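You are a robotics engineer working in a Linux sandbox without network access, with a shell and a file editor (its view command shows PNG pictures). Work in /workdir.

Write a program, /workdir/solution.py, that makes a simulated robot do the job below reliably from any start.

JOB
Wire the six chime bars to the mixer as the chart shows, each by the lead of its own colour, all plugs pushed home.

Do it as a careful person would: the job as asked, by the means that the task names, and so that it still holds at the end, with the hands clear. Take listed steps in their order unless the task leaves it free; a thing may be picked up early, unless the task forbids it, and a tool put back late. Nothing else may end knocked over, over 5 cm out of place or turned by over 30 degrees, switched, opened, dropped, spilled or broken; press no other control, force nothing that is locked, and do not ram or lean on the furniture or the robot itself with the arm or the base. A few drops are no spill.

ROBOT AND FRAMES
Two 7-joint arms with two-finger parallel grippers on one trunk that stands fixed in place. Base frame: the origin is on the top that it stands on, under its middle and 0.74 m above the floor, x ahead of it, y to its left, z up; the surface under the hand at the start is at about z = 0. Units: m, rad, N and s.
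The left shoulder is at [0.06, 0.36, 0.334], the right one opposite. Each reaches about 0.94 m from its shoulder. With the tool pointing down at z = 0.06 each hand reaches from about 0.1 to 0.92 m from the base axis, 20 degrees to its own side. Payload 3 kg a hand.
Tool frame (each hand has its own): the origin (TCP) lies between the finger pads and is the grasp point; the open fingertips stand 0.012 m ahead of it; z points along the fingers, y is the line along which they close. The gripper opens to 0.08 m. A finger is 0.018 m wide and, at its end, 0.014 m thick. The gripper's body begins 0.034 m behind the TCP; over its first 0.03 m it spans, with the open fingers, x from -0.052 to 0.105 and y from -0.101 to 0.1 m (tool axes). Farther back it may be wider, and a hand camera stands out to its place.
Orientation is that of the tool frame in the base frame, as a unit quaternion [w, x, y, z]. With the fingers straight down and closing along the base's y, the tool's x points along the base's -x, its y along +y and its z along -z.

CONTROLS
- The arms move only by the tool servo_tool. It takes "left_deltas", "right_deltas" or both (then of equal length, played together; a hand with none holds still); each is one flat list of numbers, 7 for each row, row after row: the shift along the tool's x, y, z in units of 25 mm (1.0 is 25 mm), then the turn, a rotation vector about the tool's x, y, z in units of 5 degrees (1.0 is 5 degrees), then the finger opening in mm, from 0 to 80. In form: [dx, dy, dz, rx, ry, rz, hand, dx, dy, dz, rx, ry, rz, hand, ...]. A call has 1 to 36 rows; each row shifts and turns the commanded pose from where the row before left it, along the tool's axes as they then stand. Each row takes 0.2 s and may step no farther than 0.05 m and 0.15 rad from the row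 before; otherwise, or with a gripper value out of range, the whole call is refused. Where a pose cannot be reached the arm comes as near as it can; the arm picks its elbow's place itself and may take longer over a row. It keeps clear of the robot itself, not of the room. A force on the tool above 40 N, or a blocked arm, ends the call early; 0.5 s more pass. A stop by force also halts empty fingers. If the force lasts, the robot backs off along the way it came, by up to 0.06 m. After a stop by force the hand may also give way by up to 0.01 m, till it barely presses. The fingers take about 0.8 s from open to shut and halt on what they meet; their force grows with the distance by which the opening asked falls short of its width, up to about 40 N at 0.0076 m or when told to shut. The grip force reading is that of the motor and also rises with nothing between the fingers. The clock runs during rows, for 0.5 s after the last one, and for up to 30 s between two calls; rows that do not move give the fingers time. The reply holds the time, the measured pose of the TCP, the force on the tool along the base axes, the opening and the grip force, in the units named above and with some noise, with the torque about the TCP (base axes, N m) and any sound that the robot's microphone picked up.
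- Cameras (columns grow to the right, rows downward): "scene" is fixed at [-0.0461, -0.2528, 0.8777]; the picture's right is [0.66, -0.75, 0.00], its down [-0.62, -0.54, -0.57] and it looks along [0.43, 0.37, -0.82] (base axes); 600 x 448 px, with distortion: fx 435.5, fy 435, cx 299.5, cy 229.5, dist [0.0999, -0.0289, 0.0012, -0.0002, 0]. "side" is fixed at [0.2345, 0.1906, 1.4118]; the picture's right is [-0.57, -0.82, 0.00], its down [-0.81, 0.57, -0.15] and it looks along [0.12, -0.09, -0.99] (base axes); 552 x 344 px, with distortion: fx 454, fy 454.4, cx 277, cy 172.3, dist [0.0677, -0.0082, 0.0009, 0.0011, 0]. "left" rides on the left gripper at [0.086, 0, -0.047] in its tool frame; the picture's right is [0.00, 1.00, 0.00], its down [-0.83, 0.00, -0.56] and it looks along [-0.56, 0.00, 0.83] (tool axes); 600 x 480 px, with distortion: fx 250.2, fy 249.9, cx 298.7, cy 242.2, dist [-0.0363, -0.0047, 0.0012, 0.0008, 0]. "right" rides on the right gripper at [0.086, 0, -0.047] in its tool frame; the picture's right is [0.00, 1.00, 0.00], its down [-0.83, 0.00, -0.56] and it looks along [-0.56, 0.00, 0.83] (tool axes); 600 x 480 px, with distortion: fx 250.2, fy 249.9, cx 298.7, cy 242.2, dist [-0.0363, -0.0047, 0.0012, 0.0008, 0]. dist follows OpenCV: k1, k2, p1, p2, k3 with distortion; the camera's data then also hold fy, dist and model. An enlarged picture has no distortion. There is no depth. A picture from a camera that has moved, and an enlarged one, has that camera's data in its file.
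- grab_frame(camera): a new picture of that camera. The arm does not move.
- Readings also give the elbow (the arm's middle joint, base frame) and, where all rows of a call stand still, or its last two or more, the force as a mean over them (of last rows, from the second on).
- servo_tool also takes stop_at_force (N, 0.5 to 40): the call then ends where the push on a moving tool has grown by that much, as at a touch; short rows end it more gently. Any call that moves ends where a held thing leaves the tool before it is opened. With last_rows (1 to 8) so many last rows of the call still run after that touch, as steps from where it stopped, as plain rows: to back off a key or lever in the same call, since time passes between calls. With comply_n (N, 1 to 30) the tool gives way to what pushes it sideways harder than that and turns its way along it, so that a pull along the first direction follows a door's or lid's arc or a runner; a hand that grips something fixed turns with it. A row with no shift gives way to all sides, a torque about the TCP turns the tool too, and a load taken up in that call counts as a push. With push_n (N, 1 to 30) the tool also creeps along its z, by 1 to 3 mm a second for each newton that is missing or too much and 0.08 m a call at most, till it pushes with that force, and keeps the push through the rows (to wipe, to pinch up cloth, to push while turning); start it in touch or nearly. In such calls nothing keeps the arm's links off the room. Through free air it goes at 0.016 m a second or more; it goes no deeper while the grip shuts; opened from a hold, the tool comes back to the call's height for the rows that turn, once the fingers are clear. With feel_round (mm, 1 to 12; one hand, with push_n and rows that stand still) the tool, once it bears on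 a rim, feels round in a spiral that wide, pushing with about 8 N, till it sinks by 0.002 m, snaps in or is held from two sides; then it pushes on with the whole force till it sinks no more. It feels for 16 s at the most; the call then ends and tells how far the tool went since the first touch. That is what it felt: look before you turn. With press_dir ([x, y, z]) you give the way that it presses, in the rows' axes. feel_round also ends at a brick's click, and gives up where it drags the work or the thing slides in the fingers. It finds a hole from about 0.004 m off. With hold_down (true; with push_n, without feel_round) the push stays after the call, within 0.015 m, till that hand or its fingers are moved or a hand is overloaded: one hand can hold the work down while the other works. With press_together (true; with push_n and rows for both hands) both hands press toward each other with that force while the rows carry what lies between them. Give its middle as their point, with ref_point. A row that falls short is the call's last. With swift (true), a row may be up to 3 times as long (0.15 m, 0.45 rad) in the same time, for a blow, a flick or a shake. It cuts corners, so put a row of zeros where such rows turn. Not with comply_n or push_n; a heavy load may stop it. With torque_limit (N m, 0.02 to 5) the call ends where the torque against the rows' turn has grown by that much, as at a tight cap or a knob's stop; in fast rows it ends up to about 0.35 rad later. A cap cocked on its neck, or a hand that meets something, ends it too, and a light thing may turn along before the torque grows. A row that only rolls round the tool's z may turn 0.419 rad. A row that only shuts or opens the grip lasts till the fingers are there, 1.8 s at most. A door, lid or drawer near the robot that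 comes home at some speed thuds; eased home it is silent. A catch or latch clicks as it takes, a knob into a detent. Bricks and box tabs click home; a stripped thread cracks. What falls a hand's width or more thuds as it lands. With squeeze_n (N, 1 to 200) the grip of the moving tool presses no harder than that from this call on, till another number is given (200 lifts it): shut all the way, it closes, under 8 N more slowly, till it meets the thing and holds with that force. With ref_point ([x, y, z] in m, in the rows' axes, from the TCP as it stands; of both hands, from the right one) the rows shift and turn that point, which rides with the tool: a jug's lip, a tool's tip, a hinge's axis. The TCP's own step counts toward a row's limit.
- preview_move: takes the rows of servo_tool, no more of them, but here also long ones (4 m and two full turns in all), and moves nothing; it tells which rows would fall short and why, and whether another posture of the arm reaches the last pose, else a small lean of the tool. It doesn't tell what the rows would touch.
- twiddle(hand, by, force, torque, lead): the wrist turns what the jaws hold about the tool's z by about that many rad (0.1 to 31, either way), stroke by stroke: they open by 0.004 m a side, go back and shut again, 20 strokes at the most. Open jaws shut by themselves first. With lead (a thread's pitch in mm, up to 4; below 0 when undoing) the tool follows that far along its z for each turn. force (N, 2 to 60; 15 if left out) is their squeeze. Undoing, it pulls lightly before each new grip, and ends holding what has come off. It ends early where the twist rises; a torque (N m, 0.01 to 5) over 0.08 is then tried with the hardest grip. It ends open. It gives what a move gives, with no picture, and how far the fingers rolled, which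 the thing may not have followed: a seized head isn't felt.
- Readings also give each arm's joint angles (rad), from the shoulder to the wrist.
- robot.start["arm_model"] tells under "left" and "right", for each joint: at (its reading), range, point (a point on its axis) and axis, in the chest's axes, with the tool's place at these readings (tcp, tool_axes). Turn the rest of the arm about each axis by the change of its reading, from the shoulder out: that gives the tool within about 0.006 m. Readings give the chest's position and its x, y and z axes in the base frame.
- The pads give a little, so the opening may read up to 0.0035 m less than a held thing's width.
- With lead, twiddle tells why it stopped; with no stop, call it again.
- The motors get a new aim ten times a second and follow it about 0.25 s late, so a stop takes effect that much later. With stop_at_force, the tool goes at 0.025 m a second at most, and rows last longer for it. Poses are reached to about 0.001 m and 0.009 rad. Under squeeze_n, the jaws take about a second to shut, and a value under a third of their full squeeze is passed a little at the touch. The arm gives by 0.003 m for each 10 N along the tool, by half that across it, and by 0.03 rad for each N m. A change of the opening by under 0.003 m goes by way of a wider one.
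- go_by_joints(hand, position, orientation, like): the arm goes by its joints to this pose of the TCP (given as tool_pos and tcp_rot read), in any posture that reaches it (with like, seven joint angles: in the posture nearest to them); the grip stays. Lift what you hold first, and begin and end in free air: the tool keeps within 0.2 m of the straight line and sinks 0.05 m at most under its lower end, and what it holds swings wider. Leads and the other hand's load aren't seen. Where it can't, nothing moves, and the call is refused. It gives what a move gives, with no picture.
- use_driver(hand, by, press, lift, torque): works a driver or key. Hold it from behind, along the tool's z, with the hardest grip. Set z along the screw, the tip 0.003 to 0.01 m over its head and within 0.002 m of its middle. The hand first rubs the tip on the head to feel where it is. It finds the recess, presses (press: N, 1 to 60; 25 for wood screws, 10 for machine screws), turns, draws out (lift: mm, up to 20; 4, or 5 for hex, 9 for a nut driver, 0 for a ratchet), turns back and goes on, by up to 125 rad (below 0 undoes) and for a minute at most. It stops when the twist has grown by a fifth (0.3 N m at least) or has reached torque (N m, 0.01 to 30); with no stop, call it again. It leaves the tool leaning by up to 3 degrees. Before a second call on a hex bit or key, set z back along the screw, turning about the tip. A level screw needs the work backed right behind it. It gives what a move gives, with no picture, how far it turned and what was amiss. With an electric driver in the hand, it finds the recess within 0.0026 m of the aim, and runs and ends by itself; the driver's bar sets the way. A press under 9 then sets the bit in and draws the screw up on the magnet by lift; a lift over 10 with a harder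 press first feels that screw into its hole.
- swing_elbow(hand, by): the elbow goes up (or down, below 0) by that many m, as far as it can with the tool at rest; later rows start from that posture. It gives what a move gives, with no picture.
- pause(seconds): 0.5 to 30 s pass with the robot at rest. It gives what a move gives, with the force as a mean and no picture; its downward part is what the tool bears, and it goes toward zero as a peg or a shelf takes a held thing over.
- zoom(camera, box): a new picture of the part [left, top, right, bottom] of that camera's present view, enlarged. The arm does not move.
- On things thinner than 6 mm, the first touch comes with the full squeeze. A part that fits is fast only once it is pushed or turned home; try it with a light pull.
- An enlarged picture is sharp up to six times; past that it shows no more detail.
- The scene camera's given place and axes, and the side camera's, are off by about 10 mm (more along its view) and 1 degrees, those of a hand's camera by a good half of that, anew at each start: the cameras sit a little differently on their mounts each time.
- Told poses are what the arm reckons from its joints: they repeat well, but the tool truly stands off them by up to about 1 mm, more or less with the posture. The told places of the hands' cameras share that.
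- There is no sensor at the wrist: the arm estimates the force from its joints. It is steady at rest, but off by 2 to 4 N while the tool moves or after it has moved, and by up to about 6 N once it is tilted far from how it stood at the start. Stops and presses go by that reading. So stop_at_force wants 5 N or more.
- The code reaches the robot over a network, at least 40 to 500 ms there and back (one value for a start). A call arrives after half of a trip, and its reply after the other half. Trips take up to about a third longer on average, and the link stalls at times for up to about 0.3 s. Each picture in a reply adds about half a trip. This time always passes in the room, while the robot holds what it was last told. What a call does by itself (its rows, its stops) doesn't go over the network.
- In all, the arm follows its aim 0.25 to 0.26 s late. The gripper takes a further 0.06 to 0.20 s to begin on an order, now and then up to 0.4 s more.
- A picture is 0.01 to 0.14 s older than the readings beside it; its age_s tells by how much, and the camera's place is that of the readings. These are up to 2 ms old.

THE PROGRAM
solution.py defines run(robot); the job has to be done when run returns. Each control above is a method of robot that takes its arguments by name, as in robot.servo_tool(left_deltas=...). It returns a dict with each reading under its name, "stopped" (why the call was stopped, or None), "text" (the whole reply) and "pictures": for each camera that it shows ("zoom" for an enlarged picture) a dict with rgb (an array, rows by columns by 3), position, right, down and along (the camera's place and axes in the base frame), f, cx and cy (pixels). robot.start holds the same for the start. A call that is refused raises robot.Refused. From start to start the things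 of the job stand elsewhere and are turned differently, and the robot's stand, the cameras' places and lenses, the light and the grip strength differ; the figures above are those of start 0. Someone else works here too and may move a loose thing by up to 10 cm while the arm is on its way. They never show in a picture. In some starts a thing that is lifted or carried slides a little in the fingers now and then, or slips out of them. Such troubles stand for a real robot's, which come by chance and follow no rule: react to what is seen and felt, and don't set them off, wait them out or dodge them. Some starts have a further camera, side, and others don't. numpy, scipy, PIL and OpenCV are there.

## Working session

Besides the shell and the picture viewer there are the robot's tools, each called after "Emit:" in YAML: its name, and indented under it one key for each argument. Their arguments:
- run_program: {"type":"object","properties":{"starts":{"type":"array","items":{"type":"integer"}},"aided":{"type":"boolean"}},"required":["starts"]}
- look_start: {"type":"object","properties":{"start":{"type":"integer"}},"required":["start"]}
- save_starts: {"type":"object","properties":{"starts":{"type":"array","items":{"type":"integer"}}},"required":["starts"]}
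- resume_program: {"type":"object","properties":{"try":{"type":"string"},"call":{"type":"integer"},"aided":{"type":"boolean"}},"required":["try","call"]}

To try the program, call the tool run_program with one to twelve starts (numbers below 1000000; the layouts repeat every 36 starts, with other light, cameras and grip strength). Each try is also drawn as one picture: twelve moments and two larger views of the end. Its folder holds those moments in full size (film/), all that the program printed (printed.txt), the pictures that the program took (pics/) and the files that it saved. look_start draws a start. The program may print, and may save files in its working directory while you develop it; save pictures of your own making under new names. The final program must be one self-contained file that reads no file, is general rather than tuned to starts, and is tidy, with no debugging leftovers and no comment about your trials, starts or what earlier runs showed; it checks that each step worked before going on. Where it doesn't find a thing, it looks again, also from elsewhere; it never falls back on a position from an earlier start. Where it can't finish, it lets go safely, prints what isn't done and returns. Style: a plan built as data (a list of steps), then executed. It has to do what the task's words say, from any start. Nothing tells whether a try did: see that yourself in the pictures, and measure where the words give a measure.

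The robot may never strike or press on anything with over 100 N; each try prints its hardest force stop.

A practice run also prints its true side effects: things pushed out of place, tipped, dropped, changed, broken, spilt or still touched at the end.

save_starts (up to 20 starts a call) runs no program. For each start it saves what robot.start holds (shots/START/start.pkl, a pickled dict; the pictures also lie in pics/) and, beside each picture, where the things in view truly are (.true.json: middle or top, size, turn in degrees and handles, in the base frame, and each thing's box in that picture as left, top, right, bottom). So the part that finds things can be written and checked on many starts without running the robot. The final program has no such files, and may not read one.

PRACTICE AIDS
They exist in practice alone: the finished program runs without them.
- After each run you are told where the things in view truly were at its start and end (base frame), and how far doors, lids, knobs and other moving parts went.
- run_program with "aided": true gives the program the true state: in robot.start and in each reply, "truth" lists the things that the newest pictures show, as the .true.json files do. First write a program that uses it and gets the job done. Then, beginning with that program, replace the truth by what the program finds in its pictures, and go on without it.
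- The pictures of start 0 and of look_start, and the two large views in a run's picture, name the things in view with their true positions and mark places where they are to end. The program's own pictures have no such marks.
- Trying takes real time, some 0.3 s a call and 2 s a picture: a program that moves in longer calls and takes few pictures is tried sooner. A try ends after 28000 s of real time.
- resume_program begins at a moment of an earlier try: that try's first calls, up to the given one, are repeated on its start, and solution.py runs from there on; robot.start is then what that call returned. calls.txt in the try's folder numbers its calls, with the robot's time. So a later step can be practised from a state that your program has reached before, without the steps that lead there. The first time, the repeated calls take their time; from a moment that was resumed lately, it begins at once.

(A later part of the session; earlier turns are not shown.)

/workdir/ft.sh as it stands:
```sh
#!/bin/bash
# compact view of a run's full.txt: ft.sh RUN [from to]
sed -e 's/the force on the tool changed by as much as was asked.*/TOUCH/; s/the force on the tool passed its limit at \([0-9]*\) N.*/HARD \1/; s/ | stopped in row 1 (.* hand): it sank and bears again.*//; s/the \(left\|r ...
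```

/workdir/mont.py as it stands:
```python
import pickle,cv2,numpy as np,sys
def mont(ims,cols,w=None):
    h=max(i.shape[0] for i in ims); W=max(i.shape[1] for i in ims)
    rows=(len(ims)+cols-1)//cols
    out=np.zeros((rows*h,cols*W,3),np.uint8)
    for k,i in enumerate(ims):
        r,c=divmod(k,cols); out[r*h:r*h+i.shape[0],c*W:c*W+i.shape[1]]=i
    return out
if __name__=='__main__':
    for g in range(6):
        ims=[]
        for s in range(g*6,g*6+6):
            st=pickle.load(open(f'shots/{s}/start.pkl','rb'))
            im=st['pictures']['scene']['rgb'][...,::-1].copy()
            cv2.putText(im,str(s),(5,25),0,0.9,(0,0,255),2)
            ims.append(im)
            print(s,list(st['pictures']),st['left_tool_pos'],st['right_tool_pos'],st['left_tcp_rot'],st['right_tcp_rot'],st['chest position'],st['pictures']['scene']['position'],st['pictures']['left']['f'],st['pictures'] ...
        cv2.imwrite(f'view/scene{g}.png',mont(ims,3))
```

```bash
cd /workdir && cat src/g_room.py src/h_sort.py
```

```text
# ---------------------------------------------------------------- room for the hand

ROW_BOXES = np.array([[(0, -MIXER_HALF, -1), (MIXER_DEPTH, MIXER_HALF, ROW_TOP)]]
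                     + [[(0, v - BAR_HALF, -1), (ROW_DEPTH, v + BAR_HALF, ROW_TOP)] for v in BAR_V])


def finger_points(opening):
    """Points on the fingers' edges, in the tool frame."""
    return np.array([(x, side * (opening / 2 + y), z) for x in (-FINGER_HALF_WIDTH, FINGER_HALF_WIDTH) for side in (-1, 1)
                     for y in (0, FINGER_THICK) for z in (FINGERTIP, 0, -0.012, -0.024)])


def row_distance(row, points):
    """How near the points come to the mixer and the bars."""
    points = row.to_row(points)[:, None]
    outside = np.maximum(ROW_BOXES[:, 0] - points, points - ROW_BOXES[:, 1])
    return (np.linalg.norm(np.maximum(outside, 0), axis=2) + np.minimum(outside.max(2), 0)).min()


def clear_of_row(row, pose, opening):
    body, fingers = placed(HAND_BODY, pose), placed(finger_points(opening), pose)
    return body[:, 2].min() > 0.017 and row_distance(row, body) > 0.003 and row_distance(row, fingers) > 0.001


def row_margin(row, pose):
    """How far the upright hand keeps from the row as seen from above, for one pose or for many."""
    outline = row.to_row(placed(HAND_OUTLINE, pose))
    return np.maximum(-outline[..., 0], np.abs(outline[..., 1]) - ROW_HALF).min(-1) - 0.003


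def reach_margin(rig, hand, pose):
    """How far a pose (or each of many) lies inside the arm's reach, with room beside the trunk and the arms' bases."""
    outline = placed(HAND_OUTLINE, pose)[..., :2]
    neck = placed(np.outer([0.12, WRIST_LENGTH], -UP), pose)[..., :2]
    radius = np.linalg.norm(neck[..., 1, :] - rig.chain[hand].points[0, :2], axis=-1)
    posts = [(rig.chain[h].points[0, :2], 0.094, 0.182) for h in HANDS] + [(rig.reading["chest position"][:2], 0.075, 0.155)]
    return np.min([radius - 0.266, 0.785 - radius] + [np.linalg.norm(part - post, axis=-1).min(-1) - least
                                                      for post, near, far in posts for part, least in ((outline, near), (neck, far))], axis=0)


def within_reach(rig, hand, pose):
    return reach_margin(rig, hand, pose) > 0


@dataclass
class Option:
    """A way to set the fingers down: the hand's pose and opening, and how awkward that is."""
    pose: tuple
    opening: float
    cost: float


@dataclass
class Pull(Option):
    """A pinch at a cable with the shift that follows it, the hand that makes both, and the plug as it will then lie."""
    shift: np.ndarray
    hand: str
    plug: Plug = None


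def plug_spine(plug):
    """Points along a plug, with its radius at each."""
    ahead = np.arange(-BARREL_LENGTH / 2 - RELIEF_LENGTH, BARREL_LENGTH / 2 + PIN_LENGTH, 0.002)
    return plug.point(ahead), np.where(np.abs(ahead) < BARREL_LENGTH / 2 - 0.002, BARREL_RADIUS, 0.0045)


def finger_gap(plugs, pose, opening):
    """How far these plugs keep from the fingers and from the space between them."""
    half, gap = np.array([FINGER_HALF_WIDTH, opening / 2 + FINGER_THICK]), 1.0
    for plug in plugs:
        if np.linalg.norm(plug.centre - pose[0]) < 0.12:
            points, radii = plug_spine(plug)
            local = (points - pose[0]) @ pose[1]
            outside = np.c_[np.abs(local[:, :2]) - half, local[:, 2] - FINGERTIP]
            gap = min(gap, (np.linalg.norm(np.maximum(outside, 0), axis=1) - radii).min())
    return gap


def tip_pose(point, yaw, pitch, edge=0.0):
    """The pose with the fingertips' middle (or the edge that far ahead of it) over point, and their lowest part at its height."""
    axes = attitude(yaw, pitch)
    offset = axes @ [-edge, 0, FINGERTIP]
    return point - np.r_[offset[:2], FINGERTIP * axes[2, 2] - FINGER_HALF_WIDTH * abs(axes[2, 0])], axes


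def find_grips(table, plug, others):
    """The grips that leave room for the fingers beside a plug and for the hand beside the row, the best first.

    There are none inside a narrow loop of a wired lead, which would ride up round the fingers."""
    if table.loops(plug, (0.003, 0.11)) & table.loops(plug, (-0.09, -0.003)):
        return []
    floor = ROW_TOP if plug.centre[2] > ROW_TOP else 0.0
    rise = np.clip(plug.rise, -0.3, 0.3) if abs(plug.rise) > 0.1 else 0.0
    grips, pinned = [], bool(table.loops(plug, (0.012, 0.06)))
    for shift in (-0.005, -0.009, -0.001, -0.013, 0.003):
        span = (shift - FINGER_HALF_WIDTH - 0.001, shift + FINGER_HALF_WIDTH + 0.001)
        if table.clutter(plug, span, (-0.003, 0.003)) > 12:
            continue
        for opening in (0.024, 0.019):
            outer = opening / 2 + FINGER_THICK + 0.001
            crowded = table.clutter(plug, span, (-outer, -0.007)) + table.clutter(plug, span, (0.007, outer)) > 14
            tips = max(floor + (0.0038 if crowded else 0.0018), plug.point(shift)[2] - 0.005)
            for lean in (0.0, 0.12, 0.24):
                pose = tip_pose(np.r_[plug.point(shift)[:2], tips], plug.yaw, rise + lean)
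                gap = finger_gap(others, pose, opening)
                if gap > -0.001 and clear_of_row(table.row, pose, opening):
                    cost = abs(shift + 0.005) / 0.008 + crowded + pinned + 0.4 * (opening < 0.02) + 4 * lean + max(0, 1 - gap / 0.002)
                    grips.append(Option(pose, opening, cost))
                    break
    return sorted(grips, key=lambda grip: grip.cost)


def find_pinches(table, stretch, others):
    """The ways to pinch a stretch of cable."""
    if table.clutter(stretch, (-0.012, 0.012), (-0.005, 0.005)) > 8:
        return []
    crowded = table.clutter(stretch, (-0.011, 0.011), (-0.022, 0.022)) > 14
    poses = [tip_pose(np.r_[stretch.centre[:2], 0.001], stretch.yaw + about, 0.0) for about in (0, np.pi)]
    return [Option(pose, 0.014, 3.0 * crowded) for pose in poses
            if finger_gap(others, pose, 0.014) > 0.001 and clear_of_row(table.row, pose, 0.014)]


def trailing(plug, cable, shifts):
    """The places and yaws of a plug while the far end of a piece of its cable goes through shifts (steps, ways, 3).

    A short piece carries the plug along as it lies; behind a long one it follows in the cable's track."""
    links = [np.tile(point, (shifts.shape[1], 1)) for point in [cable[-1], *cable[-4:1:-3], np.r_[plug.centre[:2], CABLE_RADIUS]]]
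    lengths = [np.linalg.norm(a[0] - b[0]) for a, b in zip(links, links[1:])]
    stiff = np.clip((0.12 - sum(lengths)) / 0.05, 0, 1)
    centres, axes = [], []
    for shift in shifts:
        links[0] = cable[-1] + shift
        for k, length in enumerate(lengths):
            way = links[k + 1] - links[k]
            links[k + 1] = links[k] + length * way / (np.linalg.norm(way, axis=1, keepdims=True) + 1e-9)
        centres.append(stiff * (plug.centre + shift) + (1 - stiff) * links[-1])
        axes.append(stiff * plug.axis + (1 - stiff) * (links[-1] - links[-2]) / lengths[-1])
    centres, axes = np.array(centres), np.array(axes)
    return centres * [1, 1, 0] + BARREL_RADIUS * UP, np.arctan2(axes[..., 1], axes[..., 0])


def find_strokes(table, plug, others):
    """The ways to set the shut fingers down between a lead and the row, at its plug or its cable, the best first."""
    row, (spine, radii), cable = table.row, plug_spine(plug), table.trace(plug)
    stations = [(plug.point(s), 0.0062, abs(s + 0.004) / 0.025) for s in (-0.004, -0.014, 0.007, -0.026, 0.02, 0.032)]
    stations += [(point, 0.001, 2.5 + 0.15 * k) for k, point in enumerate(cable[:24]) if k > 1]
    lead = np.r_[row.to_row(spine) + np.outer(radii, [1, 0, 0]), row.to_row(cable) + [CABLE_RADIUS, 0, 0]]
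    strokes = []
    for point, height, cost in stations:
        u, v, _ = row.to_row(point)
        beside = lead[(np.abs(lead[:, 1] - v) < FINGER_THICK + 0.002) & (np.abs(lead[:, 0] - u) < 0.04)]
        for flipped, leans in ((0, (0.0, 0.13, 0.25)), (1, (0.2, 0.35, 0.5, 0.6, 0.68))):
            entries = [(lean + (0.006 - room) / 0.004, tip_pose(row.to_base(beside[:, 0].max() + room, v, height), row.yaw + flipped * np.pi,
                                                                lean * (1 - 2 * flipped), FINGER_HALF_WIDTH * (2 * flipped - 1)))
                       for lean in leans for room in (0.006, 0.003, 0.001, -0.002) if room > 0 or height > 0.005]
            entries = sorted(entries, key=lambda entry: entry[0])
            fitting = ((extra, pose) for extra, pose in entries if finger_gap(others, pose, 0.0) > -0.001 and clear_of_row(row, pose, 0.0))
            strokes += [Option(pose, 0.0, cost + extra) for extra, pose in islice(fitting, 2)]
    return sorted(strokes, key=lambda stroke: stroke.cost)


def strip_depth(row, plug):
    """How far a plug on the table has to go from the row for the hand to have room over it."""
    pose = tip_pose(np.r_[plug.point(-0.005)[:2], 0.002], plug.yaw, 0.0)
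    return next(d for d in np.arange(0, 0.4, 0.002) if clear_of_row(row, shifted(pose, (0.002 - d) * row.axes[:, 0]), 0.024))


def rake_goals(row, plugs):
    """For each plug on the table how far it has to go from the row, so that the hand can take them all, the outermost first."""
    goals = []
    for plug in sorted((p for p in plugs if p.centre[2] < ROW_TOP), key=lambda p: -row.to_row(p.centre)[0]):
        (u, v, _), need = row.to_row(plug.centre), strip_depth(row, plug)
        for inner, inner_need in goals:
            inner_u, inner_v, _ = row.to_row(inner.centre)
            if inner_need > 0 and inner.colour != plug.colour and abs(v - inner_v) < 0.2:
                need = max(need, u - inner_u + inner_need + (0.031 if abs(v - inner_v) < 0.06 else 0.02))
        goals.append((plug, need + 0.005 if need > 0.001 else 0.0))
    return [(plug, need) for plug, need in goals[::-1] if need > 0]


# ---------------------------------------------------------------- bringing plugs within reach

class Sorter(Workplace):
    """Rakes and drags leads to where their plugs can be taken."""

    def __init__(self, robot):
        super().__init__(robot)
        self.tried = []

    def choose(self, kind, options, suits):
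        """The best (hand, option) that suits; what was tried before at the same spot counts against it."""
        ranked = []
        for option in options:
            for hand in [option.hand] if isinstance(option, Pull) else HANDS:
                radius, _, twist = self.rig.chain[hand].bearing(option.pose)
                repeats = sum(1.5 + 1.5 * (h == hand) for k, h, at in self.tried if k == kind and np.linalg.norm(at - option.pose[0]) < 0.012)
                strain = 12 * max(0, 0.3 - radius, radius - 0.74) + max(0, SIDE[hand] * twist - 2.0)
                ranked.append((option.cost + repeats + strain + 0.4 * (hand != self.hand), hand, option))
        for cost, hand, option in sorted(ranked, key=lambda entry: entry[0]):
            if cost < 9 and within_reach(self.rig, hand, option.pose) and suits(hand, option):
                return hand, option
        return None

    def set_down(self, hand, pose, beyond=0):
        """Lowers the fingertips to a pose near the table, or so many millimetres beyond it, or till they meet something."""
        rig = self.rig
        if not rig.move(hand, shifted(pose, 0.024 * UP), stride=0.025, rest=1):
            raise Setback(f"the {hand} hand didn't get down to the table")
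        way = [shifted(pose, 0.001 * height * UP) for height in (6, 4, 2.5, *np.arange(1, -beyond - 0.5, -1))]
        if not rig.move(hand, *way, stride=0.005, stop_at_force=8) and np.linalg.norm((rig.pose(hand)[0] - pose[0])[:2]) > 0.004:
            raise Setback(f"the {hand} hand was held off its place")

    def touch_table(self, hand, pose):
        """Sets the fingertips down just over the table, or over what they meet."""
        self.set_down(hand, pose, beyond=3)
        self.rig.move(hand, raised(pose, self.rig.pose(hand)[0][2] + 0.0009))

    def rake(self, plug, distance, by_cable=True):
        """Pushes a plug, or its cable, away from the row with the shut fingers; tells whether there was a way to."""
        rig, outward = self.rig, -self.row.axes[:, 0]
        reach = self.row.to_row(plug.centre)[0] - distance + BARREL_RADIUS

        def push(stroke):
            edge = self.row.to_row(placed(finger_points(0.0)[::4], stroke.pose))
            low = edge[:, 2].min() < 0.003
            return low, np.clip(edge[:, 0].min() - reach, 0.012, 0.055 if low else 0.15) * outward

        def suits(hand, stroke):
            low, shift = push(stroke)
            end = shifted(stroke.pose, shift)
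            return (by_cable or not low) and within_reach(rig, hand, end) and all(
                rig.chain[hand].solve(*pose) is not None for pose in (stroke.pose, end, raised(stroke.pose, 0.14)))

        choice = self.choose("rake", find_strokes(self.table, plug, self.table.others(plug)), suits)
        if choice is None:
            return False
        hand, stroke = choice
        self.tried.append(("rake", hand, stroke.pose[0]))
        low, shift = push(stroke)
        LOG('rake', hand, plug, stroke, shift, self)
        self.go(hand, raised(stroke.pose, 0.14))
        rig.opening[hand] = 0
        rig.move(hand, raised(stroke.pose, 0.07), rest=2)
        (self.touch_table if low else self.set_down)(hand, stroke.pose)
        rig.move(hand, shifted(rig.aim[hand], shift), stride=0.006, stop_at_force=15)
        rig.move(hand, shifted(rig.aim[hand], 0.004 * (UP - outward)), raised(rig.aim[hand], 0.14))
        return True

    def clear_strip(self):
        """Rakes the leads out of the strip before the row in which the hand has no room, keeping them apart."""
        made_way = []
        for _ in range(36):
            for plug, need in rake_goals(self.row, self.survey().plugs):
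                if strip_depth(self.row, plug) > 0.001:
                    if self.rake(plug, need):
                        break
                elif need > 0.012 and made_way.count(plug.colour) < 3 and self.rake(plug, need, by_cable=False):
                    made_way.append(plug.colour)
                    break
            else:
                return

    def pull_margin(self, hand, pinch, shifts):
        """For each of shifts (steps, ways, 3), the least room that the hand has on its way there from a pinch."""
        poses = pinch.pose[0] + shifts, pinch.pose[1]
        return np.minimum.accumulate(np.minimum(reach_margin(self.rig, hand, poses), row_margin(self.row, poses) + 0.01))

    def find_pulls(self, plug, hands):
        """The ways to pinch a plug's cable and draw the plug to a roomy place, where one of hands can take it."""
        table, row = self.table, self.row
        lengths = np.arange(0.01, 0.25, 0.01)[:, None]
        shifts = lengths[..., None] * heading(np.arange(24) * np.pi / 12)
        free = Table.STEP * ndimage.distance_transform_edt((table.labels < 0) | (table.labels == plug.colour))
        anchors = [other.point(-0.027) for other in table.seated if other.colour == plug.colour]

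        def hardship(centres, yaws):
            poses = centres + 0.007 * UP, attitude(yaws.ravel()).reshape(*yaws.shape, 3, 3)
            along = centres + np.multiply.outer(np.arange(-0.03, 0.061, 0.015), heading(yaws))
            margins = (np.max([reach_margin(self.rig, hand, poses) for hand in hands], axis=0) / 0.03,
                       row_margin(row, poses) / 0.025, (free[table.cells(along)].min(0) - 0.008) / 0.027,
                       (0.6 - np.abs(row.to_row(centres)[..., 1])) / 0.05)
            return sum(np.maximum(1 - margin, 0) + np.minimum(1.5, -4 * np.minimum(margin, 0)) for margin in margins)

        cable, pulls = table.trace(plug), []
        for k in range(2, min(len(cable) - 2, 28)):
            pinches = find_pinches(table, Plug(plug.colour, cable[k], unit(cable[k - 2] - cable[k + 2])), table.others(plug))
            if not pinches:
                continue
            centres, yaws = trailing(plug, cable[:k + 1], shifts)
            costs = hardship(centres, yaws) + 6 * lengths + 0.07 * k + 9 * (np.linalg.norm(centres - plug.centre, axis=2) < 0.025)
            for anchor in anchors:
                slack = max(CABLE_LENGTH - 0.01 * k - 0.03, np.linalg.norm(cable[k] - anchor))
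                costs += 99 * (np.linalg.norm(cable[k] + shifts - anchor, axis=2) > slack)
            for pinch in pinches:
                for hand in HANDS:
                    open_costs = np.where(self.pull_margin(hand, pinch, shifts) > 0.002, costs, 99)
                    best = np.unravel_index(open_costs.argmin(), costs.shape)
                    pulls.append(Pull(pinch.pose, pinch.opening, pinch.cost + open_costs[best], shifts[best], hand,
                                      Plug(plug.colour, centres[best], heading(yaws[best]))))
        return pulls

    def find_tugs(self, colour):
        """The ways to draw a lead's cable toward the open table, for a plug that is hidden or stuck at its end."""
        table, tugs = self.table, []
        anchors = [other.point(-0.027) for other in table.seated if other.colour == colour] or [self.row.to_base(-0.2, 0, 0)]
        goal = self.row.to_base(-0.21, 0.5 * self.row.to_row(anchors[0])[1], CABLE_RADIUS)
        for stretch in table.stretches(colour):
            way = goal - stretch.centre
            shifts = np.outer(np.arange(0.01, np.clip(np.linalg.norm(way), 0.03, 0.13), 0.01), unit(way))[:, None]
            for pinch in find_pinches(table, stretch, table.plugs + table.seated):
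                for hand in HANDS:
                    steps = np.sum(self.pull_margin(hand, pinch, shifts) > 0.002)
                    if steps >= 4:
                        cost = pinch.cost + 5 - 15 * np.linalg.norm(stretch.centre - anchors[0])
                        tugs.append(Pull(pinch.pose, pinch.opening, cost, shifts[steps - 1, 0], hand))
        return tugs

    def drag(self, colour, pulls, suits=lambda hand, pull: True):
        """Makes the best of some pulls at a cable that suits; tells whether there was one."""
        rig, choice = self.rig, self.choose("drag", pulls, suits)
        if choice is None:
            return False
        hand, pull = choice
        self.tried.append(("drag", hand, pull.pose[0]))
        LOG('drag', hand, pull.plug or Plug(colour, pull.pose[0], UP), pull, pull.shift, self)
        self.go(hand, raised(pull.pose, 0.14))
        rig.opening[hand] = 1000 * pull.opening
        self.touch_table(hand, self.centre_on_cable(hand, pull.pose, colour))
        rig.move(hand, opening=0, rest=3)
        print('  pinch %.4f %.4f' % (rig.width(hand), rig.pose(hand)[0][2] - FINGERTIP))
        if not 0.0008 < rig.width(hand) < 0.006:
            raise Setback(f"the fingers didn't get the {COLOURS[colour]} cable")
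        start = shifted(rig.aim[hand], 0.018 * UP)
        rig.move(hand, start, shifted(start, pull.shift), stride=0.01, stop_at_force=12)
        rig.move(hand, shifted(rig.aim[hand], -0.01 * UP), stride=0.005, stop_at_force=8)
        rig.move(hand, opening=14, rest=2)
        self.rise(hand)
        return True

    def centre_on_cable(self, hand, pose, colour):
        """The pose, moved sideways to where a close look shows the cable."""
        self.rig.move(hand, rest=2)
        stretch = Plug(colour, np.r_[pose[0][:2], CABLE_RADIUS], heading(yaw_of(pose[1])))
        view = self.rig.zoom(hand, stretch.corners(-0.03, 0.03, 0.03))
        aside = np.cross(UP, stretch.axis)
        points = plane_points(stretch.centre, aside, stretch.axis, (-0.015, 0.015), (-0.008, 0.008), 0.0005)
        share = (view.sample(points, paint_labels(view.rgb, self.rig.gain[hand]), cv2.INTER_NEAREST) == colour).mean(0)
        share = ndimage.gaussian_filter1d(share, 3)
        if share.max() < 0.4:
            raise Setback(f"the {COLOURS[colour]} cable isn't where it was seen")
        return shifted(pose, (0.0005 * share.argmax() - 0.015) * aside)
```

```bash
cd /workdir && cat src/i_plug.py src/j_plan.py src/dev.py
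```

```text
# ---------------------------------------------------------------- plugging in

@dataclass(frozen=True)
class Socket:
    """A socket in the front of the row, and the colour of the lead that belongs in it."""
    colour: int
    v: float
    name: str

    @property
    def on_mixer(self):
        return abs(self.v) < MIXER_HALF

    def plug(self, row, gap=0.0):
        """Its plug, with the barrel that far from the front."""
        return Plug(self.colour, row.to_base(-gap - BARREL_LENGTH / 2, self.v, SOCKET_Z), heading(row.yaw))

    def gripped(self):
        """Its plug in the tool frame, with the usual grip."""
        return Plug(self.colour, np.array([-0.005, 0, 0.006]), np.array([-1.0, 0, 0]))

    def waiting_plug(self, row):
        """Its plug, held up where nothing of its own colour lies behind it."""
        across = self.v if self.on_mixer else self.v - 0.07 * np.sign(self.v)
        return Plug(self.colour, row.to_base(-STAND_OFF - BARREL_LENGTH / 2, across, 0.064), heading(row.yaw))


def holding_pose(held, goal):
    """The tool pose that brings a held plug to where goal lies."""
    level = attitude(goal.yaw)
    pin = level @ held.axis
    axes = turn(np.cross(pin, goal.axis) / np.sinc(np.arccos(min(1.0, pin @ goal.axis)) / np.pi)) @ level
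    return goal.centre - axes @ held.centre, axes


class Plugger(Sorter):
    """Takes plugs and pushes them into sockets."""

    def serves(self, hand, grip, plug, socket):
        """Whether a hand that takes the plug with that grip gets it into the socket, without winding its cable up."""
        poses = [holding_pose(plug.into(grip.pose), socket.plug(self.row, gap)) for gap in (0.0, STAND_OFF)]
        chain = self.rig.chain[hand]
        return (all(within_reach(self.rig, hand, pose) for pose in poses)
                and abs(sum(chain.bearing(poses[1])[1:]) - sum(chain.bearing(grip.pose)[1:])) < 3.6)

    def hands_for(self, socket):
        """The hands that reach a socket, the one at work first."""
        poses = [holding_pose(socket.gripped(), socket.plug(self.row, gap)) for gap in (0.0, STAND_OFF)]
        hands = [hand for hand in (self.hand, OTHER[self.hand]) if all(within_reach(self.rig, hand, pose) for pose in poses)]
        return hands or [max(HANDS, key=lambda hand: reach_margin(self.rig, hand, poses[0]))]

    def choose_grip(self, plug, others, socket):
        return self.choose("grip", find_grips(self.table, plug, others), lambda hand, grip: self.serves(hand, grip, plug, socket))

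    def carry(self, hand, *way):
        """Moves a held plug, and stops where its lead is held back."""
        if not self.rig.move(hand, *way, stride=0.02, swing=0.1, stop_at_force=12):
            self.check_hold(hand)
            raise Setback("the plug was held back on its way")

    def look_closely(self, hand, plug):
        """Looks at a plug from two heights; gives the plug and a map of what else lies round it."""
        rig, gain, spread = self.rig, self.rig.gain[hand], [0.004, 0.003, 0.004, 0.1, 0.1]
        self.go(hand, (plug.point(-0.005) + 0.16 * UP, attitude(plug.yaw)))
        rig.settle()
        high = rig.zoom(hand, plug.corners(-0.07, 0.07, 0.05))
        u, v, z = self.row.to_row(plug.centre)
        table = Table(self.row, [high], gain, self.seated.values(), (u - 0.1, u + 0.1), (v - 0.1, v + 0.1), z - 0.001)
        same = [p for p in table.plugs if p.colour == plug.colour and np.linalg.norm(p.centre - plug.centre) < 0.025]
        if not same or same[0].axis @ plug.axis < 0.8:
            raise Setback(f"the {COLOURS[plug.colour]} plug isn't where it was seen")
        table.plugs.remove(same[0])
        plug = fit_plug(same[0], [high], gain, spread)
        if not rig.move(hand, (plug.point(-0.005) + 0.07 * UP, attitude(plug.yaw)), opening=24, rest=2):
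            raise Setback(f"the {hand} hand didn't get over the {COLOURS[plug.colour]} plug")
        low = rig.zoom(hand, plug.corners(-0.035, 0.03, 0.015))
        plug = fit_plug(plug, [high, low], gain, spread)
        DBG('close', plug, [high, low])
        if plug.score < 0.4:
            raise Setback(f"the {COLOURS[plug.colour]} plug can't be made out")
        return replace(plug, centre=np.r_[plug.centre[:2], max(plug.centre[2], BARREL_RADIUS)]), table

    def pick(self, hand, plug, socket):
        """Takes a plug up from where it lies; gives its place in the tool frame."""
        rig = self.rig
        plug, table = self.look_closely(hand, plug)
        grips = [grip for grip in find_grips(table, plug, table.others(plug)) if self.serves(hand, grip, plug, socket)]
        if not grips:
            raise Setback(f"no room for the fingers at the {COLOURS[plug.colour]} plug")
        rig.opening[hand] = 1000 * grips[0].opening
        self.set_down(hand, grips[0].pose)
        print('  grip', np.round(grips[0].pose[0], 4), grips[0].opening, round(grips[0].cost, 2), 'short %.4f' % (rig.pose(hand)[0][2] - grips[0].pose[0][2]))
        held = plug.into(rig.pose(hand))
        if held.centre[2] > FINGERTIP - 0.001:
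            raise Setback(f"the fingers didn't get down beside the {COLOURS[plug.colour]} plug")
        rig.move(hand, opening=0, rest=4)
        self.check_hold(hand)
        backed = shifted(rig.aim[hand], 0.003 * UP - 0.04 * heading(plug.yaw))
        if table.loops(plug, (0.012, 0.06)) and within_reach(rig, hand, backed) and clear_of_row(self.row, backed, 0.014):
            print('  backing out')
            self.carry(hand, shifted(rig.aim[hand], 0.003 * UP), backed)
        self.carry(hand, raised(rig.aim[hand], max(0.092, plug.centre[2] + 0.035)))
        return replace(held, centre=held.centre * [1, 0, 1], axis=unit(held.axis * [1, 0, 1]))

    def check_hold(self, hand):
        if not 0.0105 < self.rig.width(hand) < 0.015:
            raise Setback(f"the fingers hold no plug: they are {1000 * self.rig.width(hand):.1f} mm apart")

    def measure_held(self, hand, held):
        """Where the plug now sits in the fingers."""
        self.check_hold(hand)
        pose, gain = self.rig.pose(hand), self.rig.gain[hand]
        plug = held.out_of(pose)
        views = [self.rig.zoom(hand, plug.corners(-0.035, 0.03, 0.01))]
        stayed = fit_plug(plug, views, gain, [0.0008, 0.0006, 0.0008, 0.02, 0.02], held=True)
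        slid = fit_plug(plug, views, gain, [0.005, 0.0006, 0.003, 0.02, 0.15], (0, -0.007, 0.007), held=True)
        best = slid if slid.score > stayed.score + 0.12 else stayed
        DBG('held', best, views, pose)
        print('   was', np.round(1000 * held.centre, 1), 'scores %.2f %.2f' % (stayed.score, slid.score), 'width', self.rig.width(hand))
        if best.score < 0.45:
            raise Setback(f"the {COLOURS[held.colour]} plug can't be made out in the fingers")
        return best.into(pose)

    def feel_in(self, hand, held, spiral):
        """Pushes the held plug into the hole that it stands at; gives how much of its pin stays out."""
        self.rig.play(hand, [[0] * 7], push_n=28, feel_round=spiral, press_dir=held.axis.tolist())
        self.rig.aim[hand] = self.rig.pose(hand)
        return -self.row.to_row(held.out_of(self.rig.pose(hand)).point(BARREL_LENGTH / 2))[0]

    def insert(self, hand, held, socket):
        """Carries a held plug to its socket and pushes it in."""
        rig, row = self.rig, self.row
        waiting = holding_pose(held, socket.waiting_plug(row))
        self.carry(hand, *rig.arc(hand, raised(waiting, 0.092)))
        for spiral in (4, 6, 8):
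            self.carry(hand, holding_pose(held, socket.waiting_plug(row)))
            held = self.measure_held(hand, held)
            ready = holding_pose(held, socket.plug(row, STAND_OFF))
            self.carry(hand, shifted(ready, 0.028 * UP), ready)
            mouth = row.to_base(0.0, socket.v, SOCKET_Z)
            view = rig.zoom(hand, socket.plug(row).corners(0.017, 0.018, 0.014))
            seen = find_mark(view, mouth, row.axes[:, 1], UP, "ring" if socket.on_mixer else "hole", 0.005)
            off = np.zeros(3) if seen is None else seen - mouth
            self.check_hold(hand)
            touching = shifted(holding_pose(held, socket.plug(row, PIN_LENGTH + 0.002)), off)
            if not rig.move(hand, touching, stride=0.005, stop_at_force=10) and np.linalg.norm(rig.pose(hand)[0] - touching[0]) > 0.012:
                raise Setback(f"the way to {socket.name} is blocked")
            gap = self.feel_in(hand, held, spiral)
            print('  mouth', None if seen is None else np.round(1000 * off @ row.axes, 1), 'gap %.4f' % gap, np.round(1000 * (rig.pose(hand)[0] - touching[0]) @ row.axes, 1), 'snap' in rig.reading['text'])
            if gap < 0.016:
                return
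            rig.move(hand, shifted(rig.aim[hand], (gap - STAND_OFF) * row.axes[:, 0]), shifted(ready, 0.028 * UP), stride=0.01)
        raise Setback(f"the {COLOURS[held.colour]} plug didn't go into {socket.name}")

    def let_go(self, hand):
        self.rig.move(hand, opening=21, rest=2)
        self.rig.move(hand, raised(self.rig.aim[hand], max(0.11, self.rig.aim[hand][0][2])), stride=0.015, rest=2)

    def gap_at(self, hand, socket):
        """How far its plug stands out of a socket, as the hand's camera sees it; None where no plug is seen in it."""
        rig, plug = self.rig, socket.plug(self.row)
        for shift in (0.0, 0.035, -0.02):
            if shift:
                rig.move(hand, shifted(rig.aim[hand], shift * UP + 0.6 * abs(shift) * plug.axis), rest=2)
            views = [rig.zoom(hand, plug.corners(-0.06, 0.02, 0.012))]
            found = fit_plug(plug, views, rig.gain[hand], [0.02, 0.0007, 0.0004, 0.015, 0.012], (0, -0.007, -0.014, -0.021))
            DBG('seated', found, views)
            print('  seated', np.round(1000 * (found.centre - plug.centre) @ self.row.axes, 1))
            if found.score > 0.3:
                return float((plug.centre - found.centre) @ plug.axis)
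        return None

    def seat(self, hand, socket):
        """With the hand over a socket, sees to it that a plug in it is home; tells whether there is one in it."""
        rig, held = self.rig, socket.gripped()
        self.seated.pop(socket, None)
        for allowed in (0.0003, 0.001, 0.001, 0.001, 0.0015):
            gap = self.gap_at(hand, socket)
            if gap is None:
                return False
            if gap < allowed:
                self.seated[socket] = socket.plug(self.row)
                return True
            pose = holding_pose(held, socket.plug(self.row, gap + 0.0015))
            rig.move(hand, raised(pose, 0.08), opening=21)
            self.set_down(hand, pose)
            rig.move(hand, opening=0, rest=4)
            self.check_hold(hand)
            self.feel_in(hand, held, 1)
            self.let_go(hand)
        raise Setback(f"the {COLOURS[socket.colour]} plug won't go home in {socket.name}")

    def check(self, socket):
        """Goes over a socket and seats the plug in it; tells whether there is one."""
        hand, pose = self.hands_for(socket)[0], holding_pose(socket.gripped(), socket.plug(self.row))
        if hand != self.hand or np.linalg.norm(self.rig.aim[hand][0] - raised(pose, 0.11)[0]) > 0.15:
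            self.go(hand, raised(pose, 0.14))
        self.rig.move(hand, *self.rig.arc(hand, raised(pose, 0.11)), opening=21, rest=2)
        return self.seat(hand, socket)

    def put_back(self, hand, pose):
        """Lays a held plug down where it was taken."""
        rig = self.rig
        if rig.width(hand) > 0.005 and rig.opening[hand] == 0 and rig.aim[hand][0][2] > pose[0][2] + 0.01:
            if row_distance(self.row, [rig.aim[hand][0]]) < STAND_OFF and rig.aim[hand][0][2] < ROW_TOP:
                rig.move(hand, shifted(rig.aim[hand], -0.035 * self.row.axes[:, 0]), stride=0.01)
            self.rise(hand, 0.092)
            rig.move(hand, *rig.arc(hand, raised(pose, 0.092)), stride=0.025, swing=0.1)
            rig.move(hand, shifted(pose, 0.006 * UP), stride=0.005, stop_at_force=8)
        self.let_go(hand)

    def plug_in(self, hand, grip, plug, socket):
        LOG('plug ' + socket.name, hand, plug, grip, np.zeros(3), self)
        self.tried.append(("grip", hand, grip.pose[0]))
        try:
            self.insert(hand, self.pick(hand, plug, socket), socket)
        except Setback:
            self.tried.append(("grip", hand, grip.pose[0]))
            self.put_back(hand, grip.pose)
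            raise
        self.let_go(hand)
        if not self.seat(hand, socket):
            raise Setback(f"the {COLOURS[socket.colour]} plug didn't stay in {socket.name}")


# ---------------------------------------------------------------- the plan

@dataclass
class Step:
    """Something to do. Its action may give further steps, which come next."""
    name: str
    action: object
    args: tuple = ()
    tries: int = 3
    vital: bool = False


class Wiring(Plugger):
    """The job."""

    def sockets(self, colour):
        number = self.inputs[COLOURS[colour]]
        return [Socket(colour, float(BAR_V[colour]), f"the {COLOURS[colour]} bar"),
                Socket(colour, float(INPUT_V[number]), f"input {number + 1}")]

    def open_sockets(self, colours=range(6)):
        return [socket for colour in colours for socket in self.sockets(colour) if socket not in self.seated]

    def wiring_steps(self):
        """A step for each lead that is still to be plugged in, the nearest to the row first; then a check of every socket."""
        colours = {socket.colour for socket in self.open_sockets()}
        if not colours:
            return []
        plugs = self.survey().plugs

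        def distance(colour):
            return -np.mean([self.row.to_row(plug.centre)[0] for plug in plugs if plug.colour == colour] or [0])

        sockets = sorted((socket for colour in range(6) for socket in self.sockets(colour)), key=lambda socket: socket.v)
        return ([Step(f"wire the {COLOURS[colour]} lead", self.wire, (colour,), tries=6) for colour in sorted(colours, key=distance)]
                + [Step(f"check {socket.name}", self.inspect, (socket,)) for socket in sockets])

    def inspect(self, socket):
        if socket in self.seated and not self.check(socket):
            print(f"The plug has come out of {socket.name}.")

    def loose_ends(self, colour):
        """Each loose plug of a lead with the socket that it is for, so that the lead doesn't cross itself."""
        for across in (0.0, 0.25, -0.25):
            table = self.survey(across)
            if any([self.check(socket) for socket in self.open_sockets([colour]) if table.shows(socket.plug(self.row))]):
                table = self.survey(across)
            sockets = self.open_sockets([colour])
            plugs = [plug for plug in table.plugs if plug.colour == colour][:len(sockets)]
            if plugs or not sockets:
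                break
        if not plugs:
            return []
        leftward = np.sign(sockets[0].v - sockets[-1].v)
        if len(plugs) == 2:
            return list(zip(sorted(plugs, key=lambda plug: -leftward * self.row.to_row(plug.centre)[1]), sockets))
        return [(plugs[0], sockets[int(leftward * (plugs[0].axis @ self.row.axes[:, 1]) < 0)])]

    def wire(self, colour):
        """Plugs in both ends of a lead, first moving a plug that can't be taken as it lies."""
        for _ in range(7):
            ends = self.loose_ends(colour)
            if self.open_sockets([colour]) and not (self.plug_in_either(ends) or self.free(colour, ends)):
                raise Setback(f"there is no way to get at the {COLOURS[colour]} lead")
            if not self.open_sockets([colour]):
                return
        raise Setback(f"the {COLOURS[colour]} lead is still not wired")

    def plug_in_either(self, ends):
        """Plugs in the first of some loose ends that can be taken; tells whether one can."""
        for plug, socket in ends:
            choice = self.choose_grip(plug, self.table.others(plug), socket)
            if choice:
                self.plug_in(*choice, plug, socket)
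                return True
        return False

    def free(self, colour, ends):
        """Moves a lead toward where a plug of it can be taken; tells whether there was a way to."""
        pulls = []
        for plug, socket in ends:
            for pull in sorted(self.find_pulls(plug, self.hands_for(socket)), key=lambda pull: pull.cost)[:40]:
                if pull.cost < 9:
                    pulls.append(replace(pull, cost=pull.cost + 2 * (self.choose_grip(pull.plug, self.table.others(plug), socket) is None)))
        depths = [(plug, strip_depth(self.row, plug)) for plug, _ in ends if plug.centre[2] < ROW_TOP]
        return (self.drag(colour, [pull for pull in pulls if pull.cost < 3])
                or any(self.rake(plug, depth + 0.008) for plug, depth in depths if depth > 0.001)
                or self.drag(colour, pulls)
                or self.drag(colour, self.find_tugs(colour))
                or any(self.rake(plug, 0.03) for plug, _ in depths if self.row.to_row(plug.centre)[0] > -0.18))

    def recover(self):
        """Lets go of whatever is held, and lifts the hand clear."""
        if self.hand and self.rig.aim[self.hand][0][2] < 0.2:
            self.let_go(self.hand)

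    def report(self):
        if self.inputs is None:
            return "Nothing is wired."
        missing = self.open_sockets()
        return "Not plugged in: " + ", ".join(socket.name for socket in missing) + "." if missing else "All six leads are wired."


def execute(plan, recover):
    """Works through the steps; one that fails is tried again, as often as it allows."""
    while plan:
        step = plan.pop(0)
        try:
            plan[:0] = step.action(*step.args) or []
        except Exception as trouble:
            print(f"{step.name}: {trouble}")
            if not isinstance(trouble, Setback): print('  ' + traceback.format_exc())
            with suppress(Setback):
                recover()
            if step.tries > 1:
                plan.insert(0, replace(step, tries=step.tries - 1))
            elif step.vital:
                return


def run(robot):
    job = Wiring(robot)
    plan = [
        Step("raise the hands", job.raise_hands),
        Step("find the row", job.find_row, vital=True),
        Step("calibrate the right camera", job.calibrate, ("right",), vital=True),
        Step("calibrate the left camera", job.calibrate, ("left",), vital=True),
        Step("read the chart", job.read_chart, vital=True),
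        Step("rake the leads clear of the row", job.clear_strip, tries=6),
        Step("wire the leads", job.wiring_steps),
        Step("wire what is left", job.wiring_steps),
        Step("wire what is still left", job.wiring_steps),
        Step("clear the left hand", job.park, ("left",)),
        Step("clear the right hand", job.park, ("right",)),
    ]
    execute(plan, job.recover)
    print(job.report())

# ---- development recorder
import pickle, time, traceback
VERBOSE = True
class Recorder:
    def __init__(s, robot):
        s._r = robot; s.start = robot.start; s.Refused = robot.Refused; s.log = []; s.n = 0
    def __getattr__(s, name):
        f = getattr(s._r, name)
        def call(**k):
            t = time.time()
            try:
                r = f(**k)
            except s._r.Refused as e:
                s.log.append((name, k, 'REFUSED ' + str(e), 0)); print('  # refused', name, e); raise
            s.n += 1
            slim = dict(r); slim['pictures'] = {c: {a: b for a, b in p.items() if a != 'rgb'} for c, p in r.get('pictures', {}).items()}
            s.log.append((name, k, slim, time.time() - t))
            if 'clock' in r:
                extra = [l for l in r['text'].split('\n') if not l.startswith(('clock', 'left_', 'right_', 'chest', 'left joints', 'right joints', 'stops so far'))]
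                if extra and VERBOSE: print('  #', s.n, r['clock'], name, ' | '.join(extra)[:400])
            return r
        return call
pal=np.array([[255,0,0],[255,128,0],[255,255,0],[0,200,0],[0,80,255],[190,0,255],[0,0,0]],np.uint8)
def dump_table(t,extra=(),tag=''):
    im=(np.clip(t.bright,0,1)*200).astype(np.uint8)[...,None].repeat(3,2); m=t.labels>=0; im[m]=pal[t.labels][m]
    im=np.ascontiguousarray(im)
    for p in t.plugs:
        j,i=t.cells(p.point(np.array([-0.0175,0.0475]))); cv2.arrowedLine(im,(int(i[0]),int(j[0])),(int(i[1]),int(j[1])),(255,255,255),1,tipLength=0.15)
    for a,b in extra:
        j,i=t.cells(np.array([a,b])); cv2.arrowedLine(im,(int(i[0]),int(j[0])),(int(i[1]),int(j[1])),(0,255,255),2,tipLength=0.1)
    cv2.imwrite('map%03d%s.png'%(REC.n,tag),im[::-1,::-1,::-1])
def DBG(tag,plug,views,pose=None):
    ims=[]
    for v in views:
        im=v.rgb.copy()
        for x,y in v.project(paint_edges(plug,v,pose is not None)[0]): cv2.circle(im,(int(round(x)),int(round(y))),2,(255,255,255),-1)
        x,y=v.project(plug.point(0.0475)); cv2.drawMarker(im,(int(round(x)),int(round(y))),(0,255,255),0,12,1)
        ims.append(cv2.resize(im,(500,400)))
    cv2.imwrite('dbg%03d_%s.jpg'%(REC.n,tag),np.hstack(ims)[...,::-1])
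    pickle.dump((plug.__dict__,[v.__dict__ for v in views],pose),open('dbg%03d_%s.pkl'%(REC.n,tag),'wb'))
    p=plug if pose is None else plug.into(pose)
    print('  %d %s %s'%(REC.n,tag,COLOURS[p.colour]),np.round(1000*p.centre,1),np.round(p.axis,3),'score %.2f'%p.score)
def LOG(kind,hand,plug,option,shift,job):
    tip=option.pose[0]+0.012*option.pose[1][:,2]
    print('%d t=%.0f %s %s %s'%(REC.n,job.rig.reading['clock'],kind,hand,COLOURS[plug.colour]),np.round(1000*job.row.to_row(plug.centre)).astype(int),'at',np.round(1000*job.row.to_row(tip)).astype(int),'pitch %.2f cost %.1f'%(np.arcsin(-option.pose[1][2,0]),option.cost),np.round(1000*shift@job.row.axes).astype(int)[:2])
    dump_table(job.table,[(tip,tip+shift+1e-3)])
    pickle.dump({k:(v if k not in('row','plugs') else v.__dict__ if k=='row' else [p.__dict__ for p in v]) for k,v in job.table.__dict__.items() if k in('row','corner','labels','plugs')},open('tab%03d.pkl'%REC.n,'wb'))
_print=print
def print(*a,**k):
    with open('full.txt','a') as f: _print(*a,**k,file=f)
    t=' '.join(map(str,a))
    if not t.startswith(' ') and not t[:1].isdigit(): _print('%d'%REC.n,t[:150])
_run = run
def run(robot):
    global REC
    REC = rec = Recorder(robot); t = time.time()
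    try:
        _run(rec)
    finally:
        start = dict(robot.start); start['pictures'] = {c: {a: b for a, b in p.items() if a != 'rgb'} for c, p in start['pictures'].items()}
        pickle.dump((start, rec.log), open('log.pkl', 'wb'))
        print('real time %.0f, in calls %.0f' % (time.time() - t, sum(l[3] for l in rec.log)))
```

```bash
cd /workdir && for s in 37 49 56 80 47 42; do echo "=== $s"; ./ft.sh 013_start$s | grep -B4 -A3 HARD; done
```

```text
=== 37
314 t=578 drag left red [-154  113    7] at [-143   97    1] pitch -0.00 cost 7.6 [   0 -200]
  # 321 590.2 row 11 : TOUCH
  pinch 0.0029 0.0011
  # 324 599.3 row 15 : TOUCH
  # 329 606.6 go_by_joints stopped : HARD 54
  # 330 607.9 row 3 : HARD 62
wire the red lead: the left hand didn't get to [0.29 0.05 0.36]
  339 seated red [369.8 370.3  35. ] [ 1.    -0.002  0.   ] score 0.08
  seated [-22.6  -0.2  -0. ]
--
  seated [-5.3 -0.1 -0. ]
366 t=659 drag left red [-132   97    7] at [-178   27    1] pitch -0.00 cost 5.3 [  0 -90]
  # 372 671.0 row 11 : TOUCH
  pinch 0.0026 0.0013
  # 379 685.1 go_by_joints stopped : HARD 51
wire the red lead: the left hand didn't get to [0.29 0.05 0.36]
  387 seated red [384.  370.1  35. ] [ 1.    -0.002 -0.   ] score 0.08
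  seated [-8.5 -0.3 -0. ]
=== 49
  mouth [-0.   0.1 -0.1] gap -0.0110 [43.5  0.2  0.3] True
  320 seated yellow [393.3  87.2  35.1] [ 1.    -0.001  0.001] score 0.79
  seated [ 1.2 -0.1  0.1]
325 t=644 drag left yellow [-153  350    7] at [-113   53    1] pitch -0.00 cost 3.0 [-8 29]
  # 331 660.5 row 11 : HARD 40
  pinch 0.0036 0.0012
341 t=676 drag left yellow [-155  312    7] at [-138  195    1] pitch -0.00 cost 2.9 [  8 -29]
  # 347 689.4 row 11 : TOUCH
--
  seated [ 1.  -0.2 -0.1]
406 t=820 drag right green [-217 -234    7] at [-176 -137    1] pitch -0.00 cost 4.5 [ 90 156]
  # 412 833.2 row 11 : TOUCH
  pinch 0.0034 0.0011
  # 419 851.2 go_by_joints stopped : HARD 46
423 t=855 drag right green [-159  -17    7] at [-219  -16    1] pitch -0.00 cost 1.4 [ 78 -45]
  # 428 868.1 row 11 : TOUCH
  pinch 0.0036 0.0013
=== 56
  seated [ 0.9  0.2 -0.2]
424 t=813 drag right green [-194 -176    7] at [-176 -100    1] pitch -0.00 cost 7.3 [ 86 147]
  # 430 825.2 row 11 : TOUCH
  pinch 0.0032 0.0009
  # 437 842.4 go_by_joints stopped : HARD 45
441 t=849 plug the green bar left green [-189 -115    7] at [-186 -110    4] pitch -0.00 cost 1.0 [0 0]
  447 close green [ 219.1 -164.9    5.6] [-0.424 -0.906 -0.006] score 0.80
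  grip [ 0.2212 -0.1604  0.0158] 0.024 1.0 short 0.0012
=== 80
478 t=989 drag right purple [-237 -219    7] at [-273 -239    1] pitch -0.00 cost 3.0 [26 97]
  # 484 1007.6 row 11 : TOUCH
  pinch 0.0030 0.0013
494 t=1026 drag right purple [-237 -191    7] at [-260 -175    1] pitch -0.00 cost 2.3 [ 8 29]
  # 499 1039.8 row 11 : HARD 40
  pinch 0.0027 0.0012
509 t=1055 drag right purple [-251 -168    7] at [-264  -17    1] pitch -0.00 cost 3.8 [15 26]
  pinch 0.0033 0.0018
=== 47
  mouth [ 0.   0.4 -0.1] gap -0.0018 [33.9  0.2  0. ] True
  509 seated orange [443.6 -17.1  34.9] [ 1.    -0.003 -0.001] score 0.84
  seated [ 1.8  0.3 -0.1]
514 t=909 drag right orange [-249  205    7] at [-285  208    1] pitch -0.00 cost 0.6 [ 35 -61]
  # 520 922.3 row 11 : HARD 40
  pinch 0.0030 0.0017
530 t=936 plug the orange bar right orange [-258  207    7] at [-258  202    2] pitch -0.00 cost 0.0 [0 0]
  535 close orange [202.6 206.3   6.2] [ 0.135  0.991 -0.007] score 0.86
=== 42
  189 close yellow [ 343.8 -202.9    3.9] [ 0.195 -0.979  0.058] score 0.66
  grip [ 0.3429 -0.198   0.0158] 0.024 1.0 short 0.0006
  196 held yellow [-5.3  2.1 10.4] [-1.    -0.01   0.003] score 0.96
   was [-5.7  0.   9.4] scores 0.96 0.96 width 0.0128
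  # 200 429.8 went [0.0394, 0.0001, 0.0003] | heard: snap | row 1 : HARD 40
  mouth [ 0.   1.2 -0.2] gap -0.0117 [44.3  0.2 -0.9] True
  203 seated yellow [440.3  89.9  35.1] [1.    0.002 0.01 ] score 0.77
  seated [-0.7  1.   0.1]
```

```bash
cd /workdir && cat lg.py dm.py lib.py; ls runs | tail -15; ls runs/013_start37 | head -30
```

```text
import pickle,sys,numpy as np
from scipy.spatial.transform import Rotation
run,a,b=sys.argv[1],int(sys.argv[2]),int(sys.argv[3])
start,log=pickle.load(open(f'runs/{run}/log.pkl','rb'))
n=0
for name,k,r,t in log:
    if isinstance(r,str):
        if a<=n<=b: print('  ',name,r[:150])
        continue
    n+=1
    if a<=n<=b and 'clock' in r:
        h=k.get('hand') or ('left' if 'left_deltas' in k else 'right' if 'right_deltas' in k else None)
        if h is None: print(n,name); continue
        w,x,y,z=r[h+'_tcp_rot']; R=Rotation.from_quat([x,y,z,w]).as_matrix()
        rows=len(k.get(h+'_deltas',[]))//7
        print(n,name[:6],h[0],rows,{q:v for q,v in k.items() if q in('stop_at_force','push_n','feel_round')},np.round(1000*np.array(r[h+'_tool_pos']),1),'yaw %.2f z'%np.arctan2(-R[1,0],-R[0,0]),np.round(R[:,2],2),'F',np.round(r[h+'_wrist_force'],0),'T',np.round(r[h+'_torque'],1),'w',r[h+'_grip_width'],(r['stopped'] or '')[:40])
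import sys,glob,cv2,numpy as np,os
files=[]
for a in sys.argv[2:]: files+=sorted(glob.glob('/workdir/runs/'+a))
cols=int(sys.argv[1]); ims=[]
for f in files:
    im=cv2.imread(f); w=1800//cols; im=cv2.resize(im,(w,int(im.shape[0]*w/im.shape[1])),interpolation=cv2.INTER_AREA)
    t=f.split('/runs/')[1].replace('_start','s'); cv2.putText(im,t,(4,16),0,0.5,(0,0,0),3); cv2.putText(im,t,(4,16),0,0.5,(255,255,255),1); ims.append(im)
h=max(i.shape[0] for i in ims); ims=[np.pad(i,((0,h-i.shape[0]),(0,0),(0,0))) for i in ims]
while len(ims)%cols: ims.append(0*ims[0])
cv2.imwrite('/workdir/view/a.png',np.vstack([np.hstack(ims[i:i+cols]) for i in range(0,len(ims),cols)])); print(len(files))
import pickle, json, glob, os, numpy as np, cv2
from mont import mont
exec(''.join(open(f'/workdir/src/{n}').read() for n in sorted(os.listdir('/workdir/src')) if n[1]=='_' and n.endswith('.py')))
def start(s): return pickle.load(open(f'/workdir/shots/{s}/start.pkl','rb'))
def picture(path):
    d=json.load(open(path.replace('.png','.json'))); d['rgb']=cv2.imread(path)[...,::-1].copy(); return d
def save(name,rgb): cv2.imwrite(f'/workdir/view/{name}.png',np.ascontiguousarray(rgb[...,::-1]))
def loadcal(run):
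    x,y,yaw,mount,gain,vs=pickle.load(open(f'/workdir/runs/{run}/cal.pkl','rb')); views=[]
    for d in vs:
        v=View.__new__(View); v.__dict__.update(d); v.remount(mount[v.hand]); views.append(v)
    return Row(x,y,yaw),mount,gain,views
pal=np.array([[255,0,0],[255,128,0],[255,255,0],[0,200,0],[0,80,255],[190,0,255],[0,0,0]],np.uint8)
def draw_table(t,extra=()):
    im=(np.clip(t.bright,0,1)*200).astype(np.uint8)[...,None].repeat(3,2); m=t.labels>=0; im[m]=pal[t.labels][m]
    im=np.ascontiguousarray(im)
    for p in t.plugs:
        j,i=t.cells(p.point(np.array([-0.0175,0.0475]))); cv2.arrowedLine(im,(int(i[0]),int(j[0])),(int(i[1]),int(j[1])),(255,255,255),1,tipLength=0.15)
    for a,b in extra:
        j,i=t.cells(np.array([a,b])); cv2.arrowedLine(im,(int(i[0]),int(j[0])),(int(i[1]),int(j[1])),(0,255,255),2,tipLength=0.1)
    return im[::-1,::-1].copy()
def truth_plugs(s):
    out={}
    for f in glob.glob(f'/workdir/shots/{s%36}/pics/*.true.json'):
        for t in json.load(open(f))['things']:
            if 'plug' in t['name']: out[tuple(t['centre'])]=COLOURS.index(t['name'].split()[0])
    return out
def loaddbg(path):
    p,vs,pose=pickle.load(open(path,'rb')); views=[]
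    for d in vs:
        v=View.__new__(View); v.__dict__.update(d); views.append(v)
    return Plug(**p),views,pose

class FakeRobot:
    class Refused(Exception): pass
    def __init__(s,start): s.start=start
def fakejob(run,inputs=None):
    st,log=pickle.load(open(f'/workdir/runs/{run}/log.pkl','rb'))
    for p in st['pictures'].values(): p['rgb']=np.full((480,600,3),150,np.uint8)
    job=Wiring(FakeRobot(st)); job.inputs=dict(red=1,orange=3,yellow=0,green=5,blue=2,purple=4); job.hand='right'
    return job
def loadtab(path):
    d=pickle.load(open(path,'rb')); t=Table.__new__(Table); t.row=Row(**d['row']); t.corner=d['corner']; t.labels=d['labels']; t.plugs=[Plug(**p) for p in d['plugs']]
    t.seen=np.ones(t.labels.shape,bool); t.bright=np.full(t.labels.shape,0.7,np.float32); t.height=np.full(t.labels.shape,0.006)
    return t
def seat_for(job,t,wired,half=()):
    job.row=t.row; job.table=t; job.seated={s:s.plug(t.row) for c in wired for s in job.sockets(c)}
    for c,k in half: s=job.sockets(c)[k]; job.seated[s]=s.plug(t.row)
    t.seated=list(job.seated.values())
012_start24
012_start7
012_start9
013_start37
013_start38
013_start42
013_start43
013_start47
013_start49
013_start51
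013_start56
013_start58
013_start66
013_start69
013_start80
calls.txt
dbg148_close.jpg
dbg148_close.pkl
dbg155_held.jpg
dbg155_held.pkl
dbg162_seated.jpg
dbg162_seated.pkl
dbg173_close.jpg
dbg173_close.pkl
dbg180_held.jpg
dbg180_held.pkl
dbg187_seated.jpg
dbg187_seated.pkl
dbg198_close.jpg
dbg198_close.pkl
dbg205_held.jpg
dbg205_held.pkl
dbg212_seated.jpg
dbg212_seated.pkl
dbg238_close.jpg
dbg238_close.pkl
dbg256_close.jpg
dbg256_close.pkl
dbg263_held.jpg
dbg263_held.pkl
dbg270_seated.jpg
dbg270_seated.pkl
dbg278_seated.jpg
dbg278_seated.pkl
dbg280_seated.jpg
```

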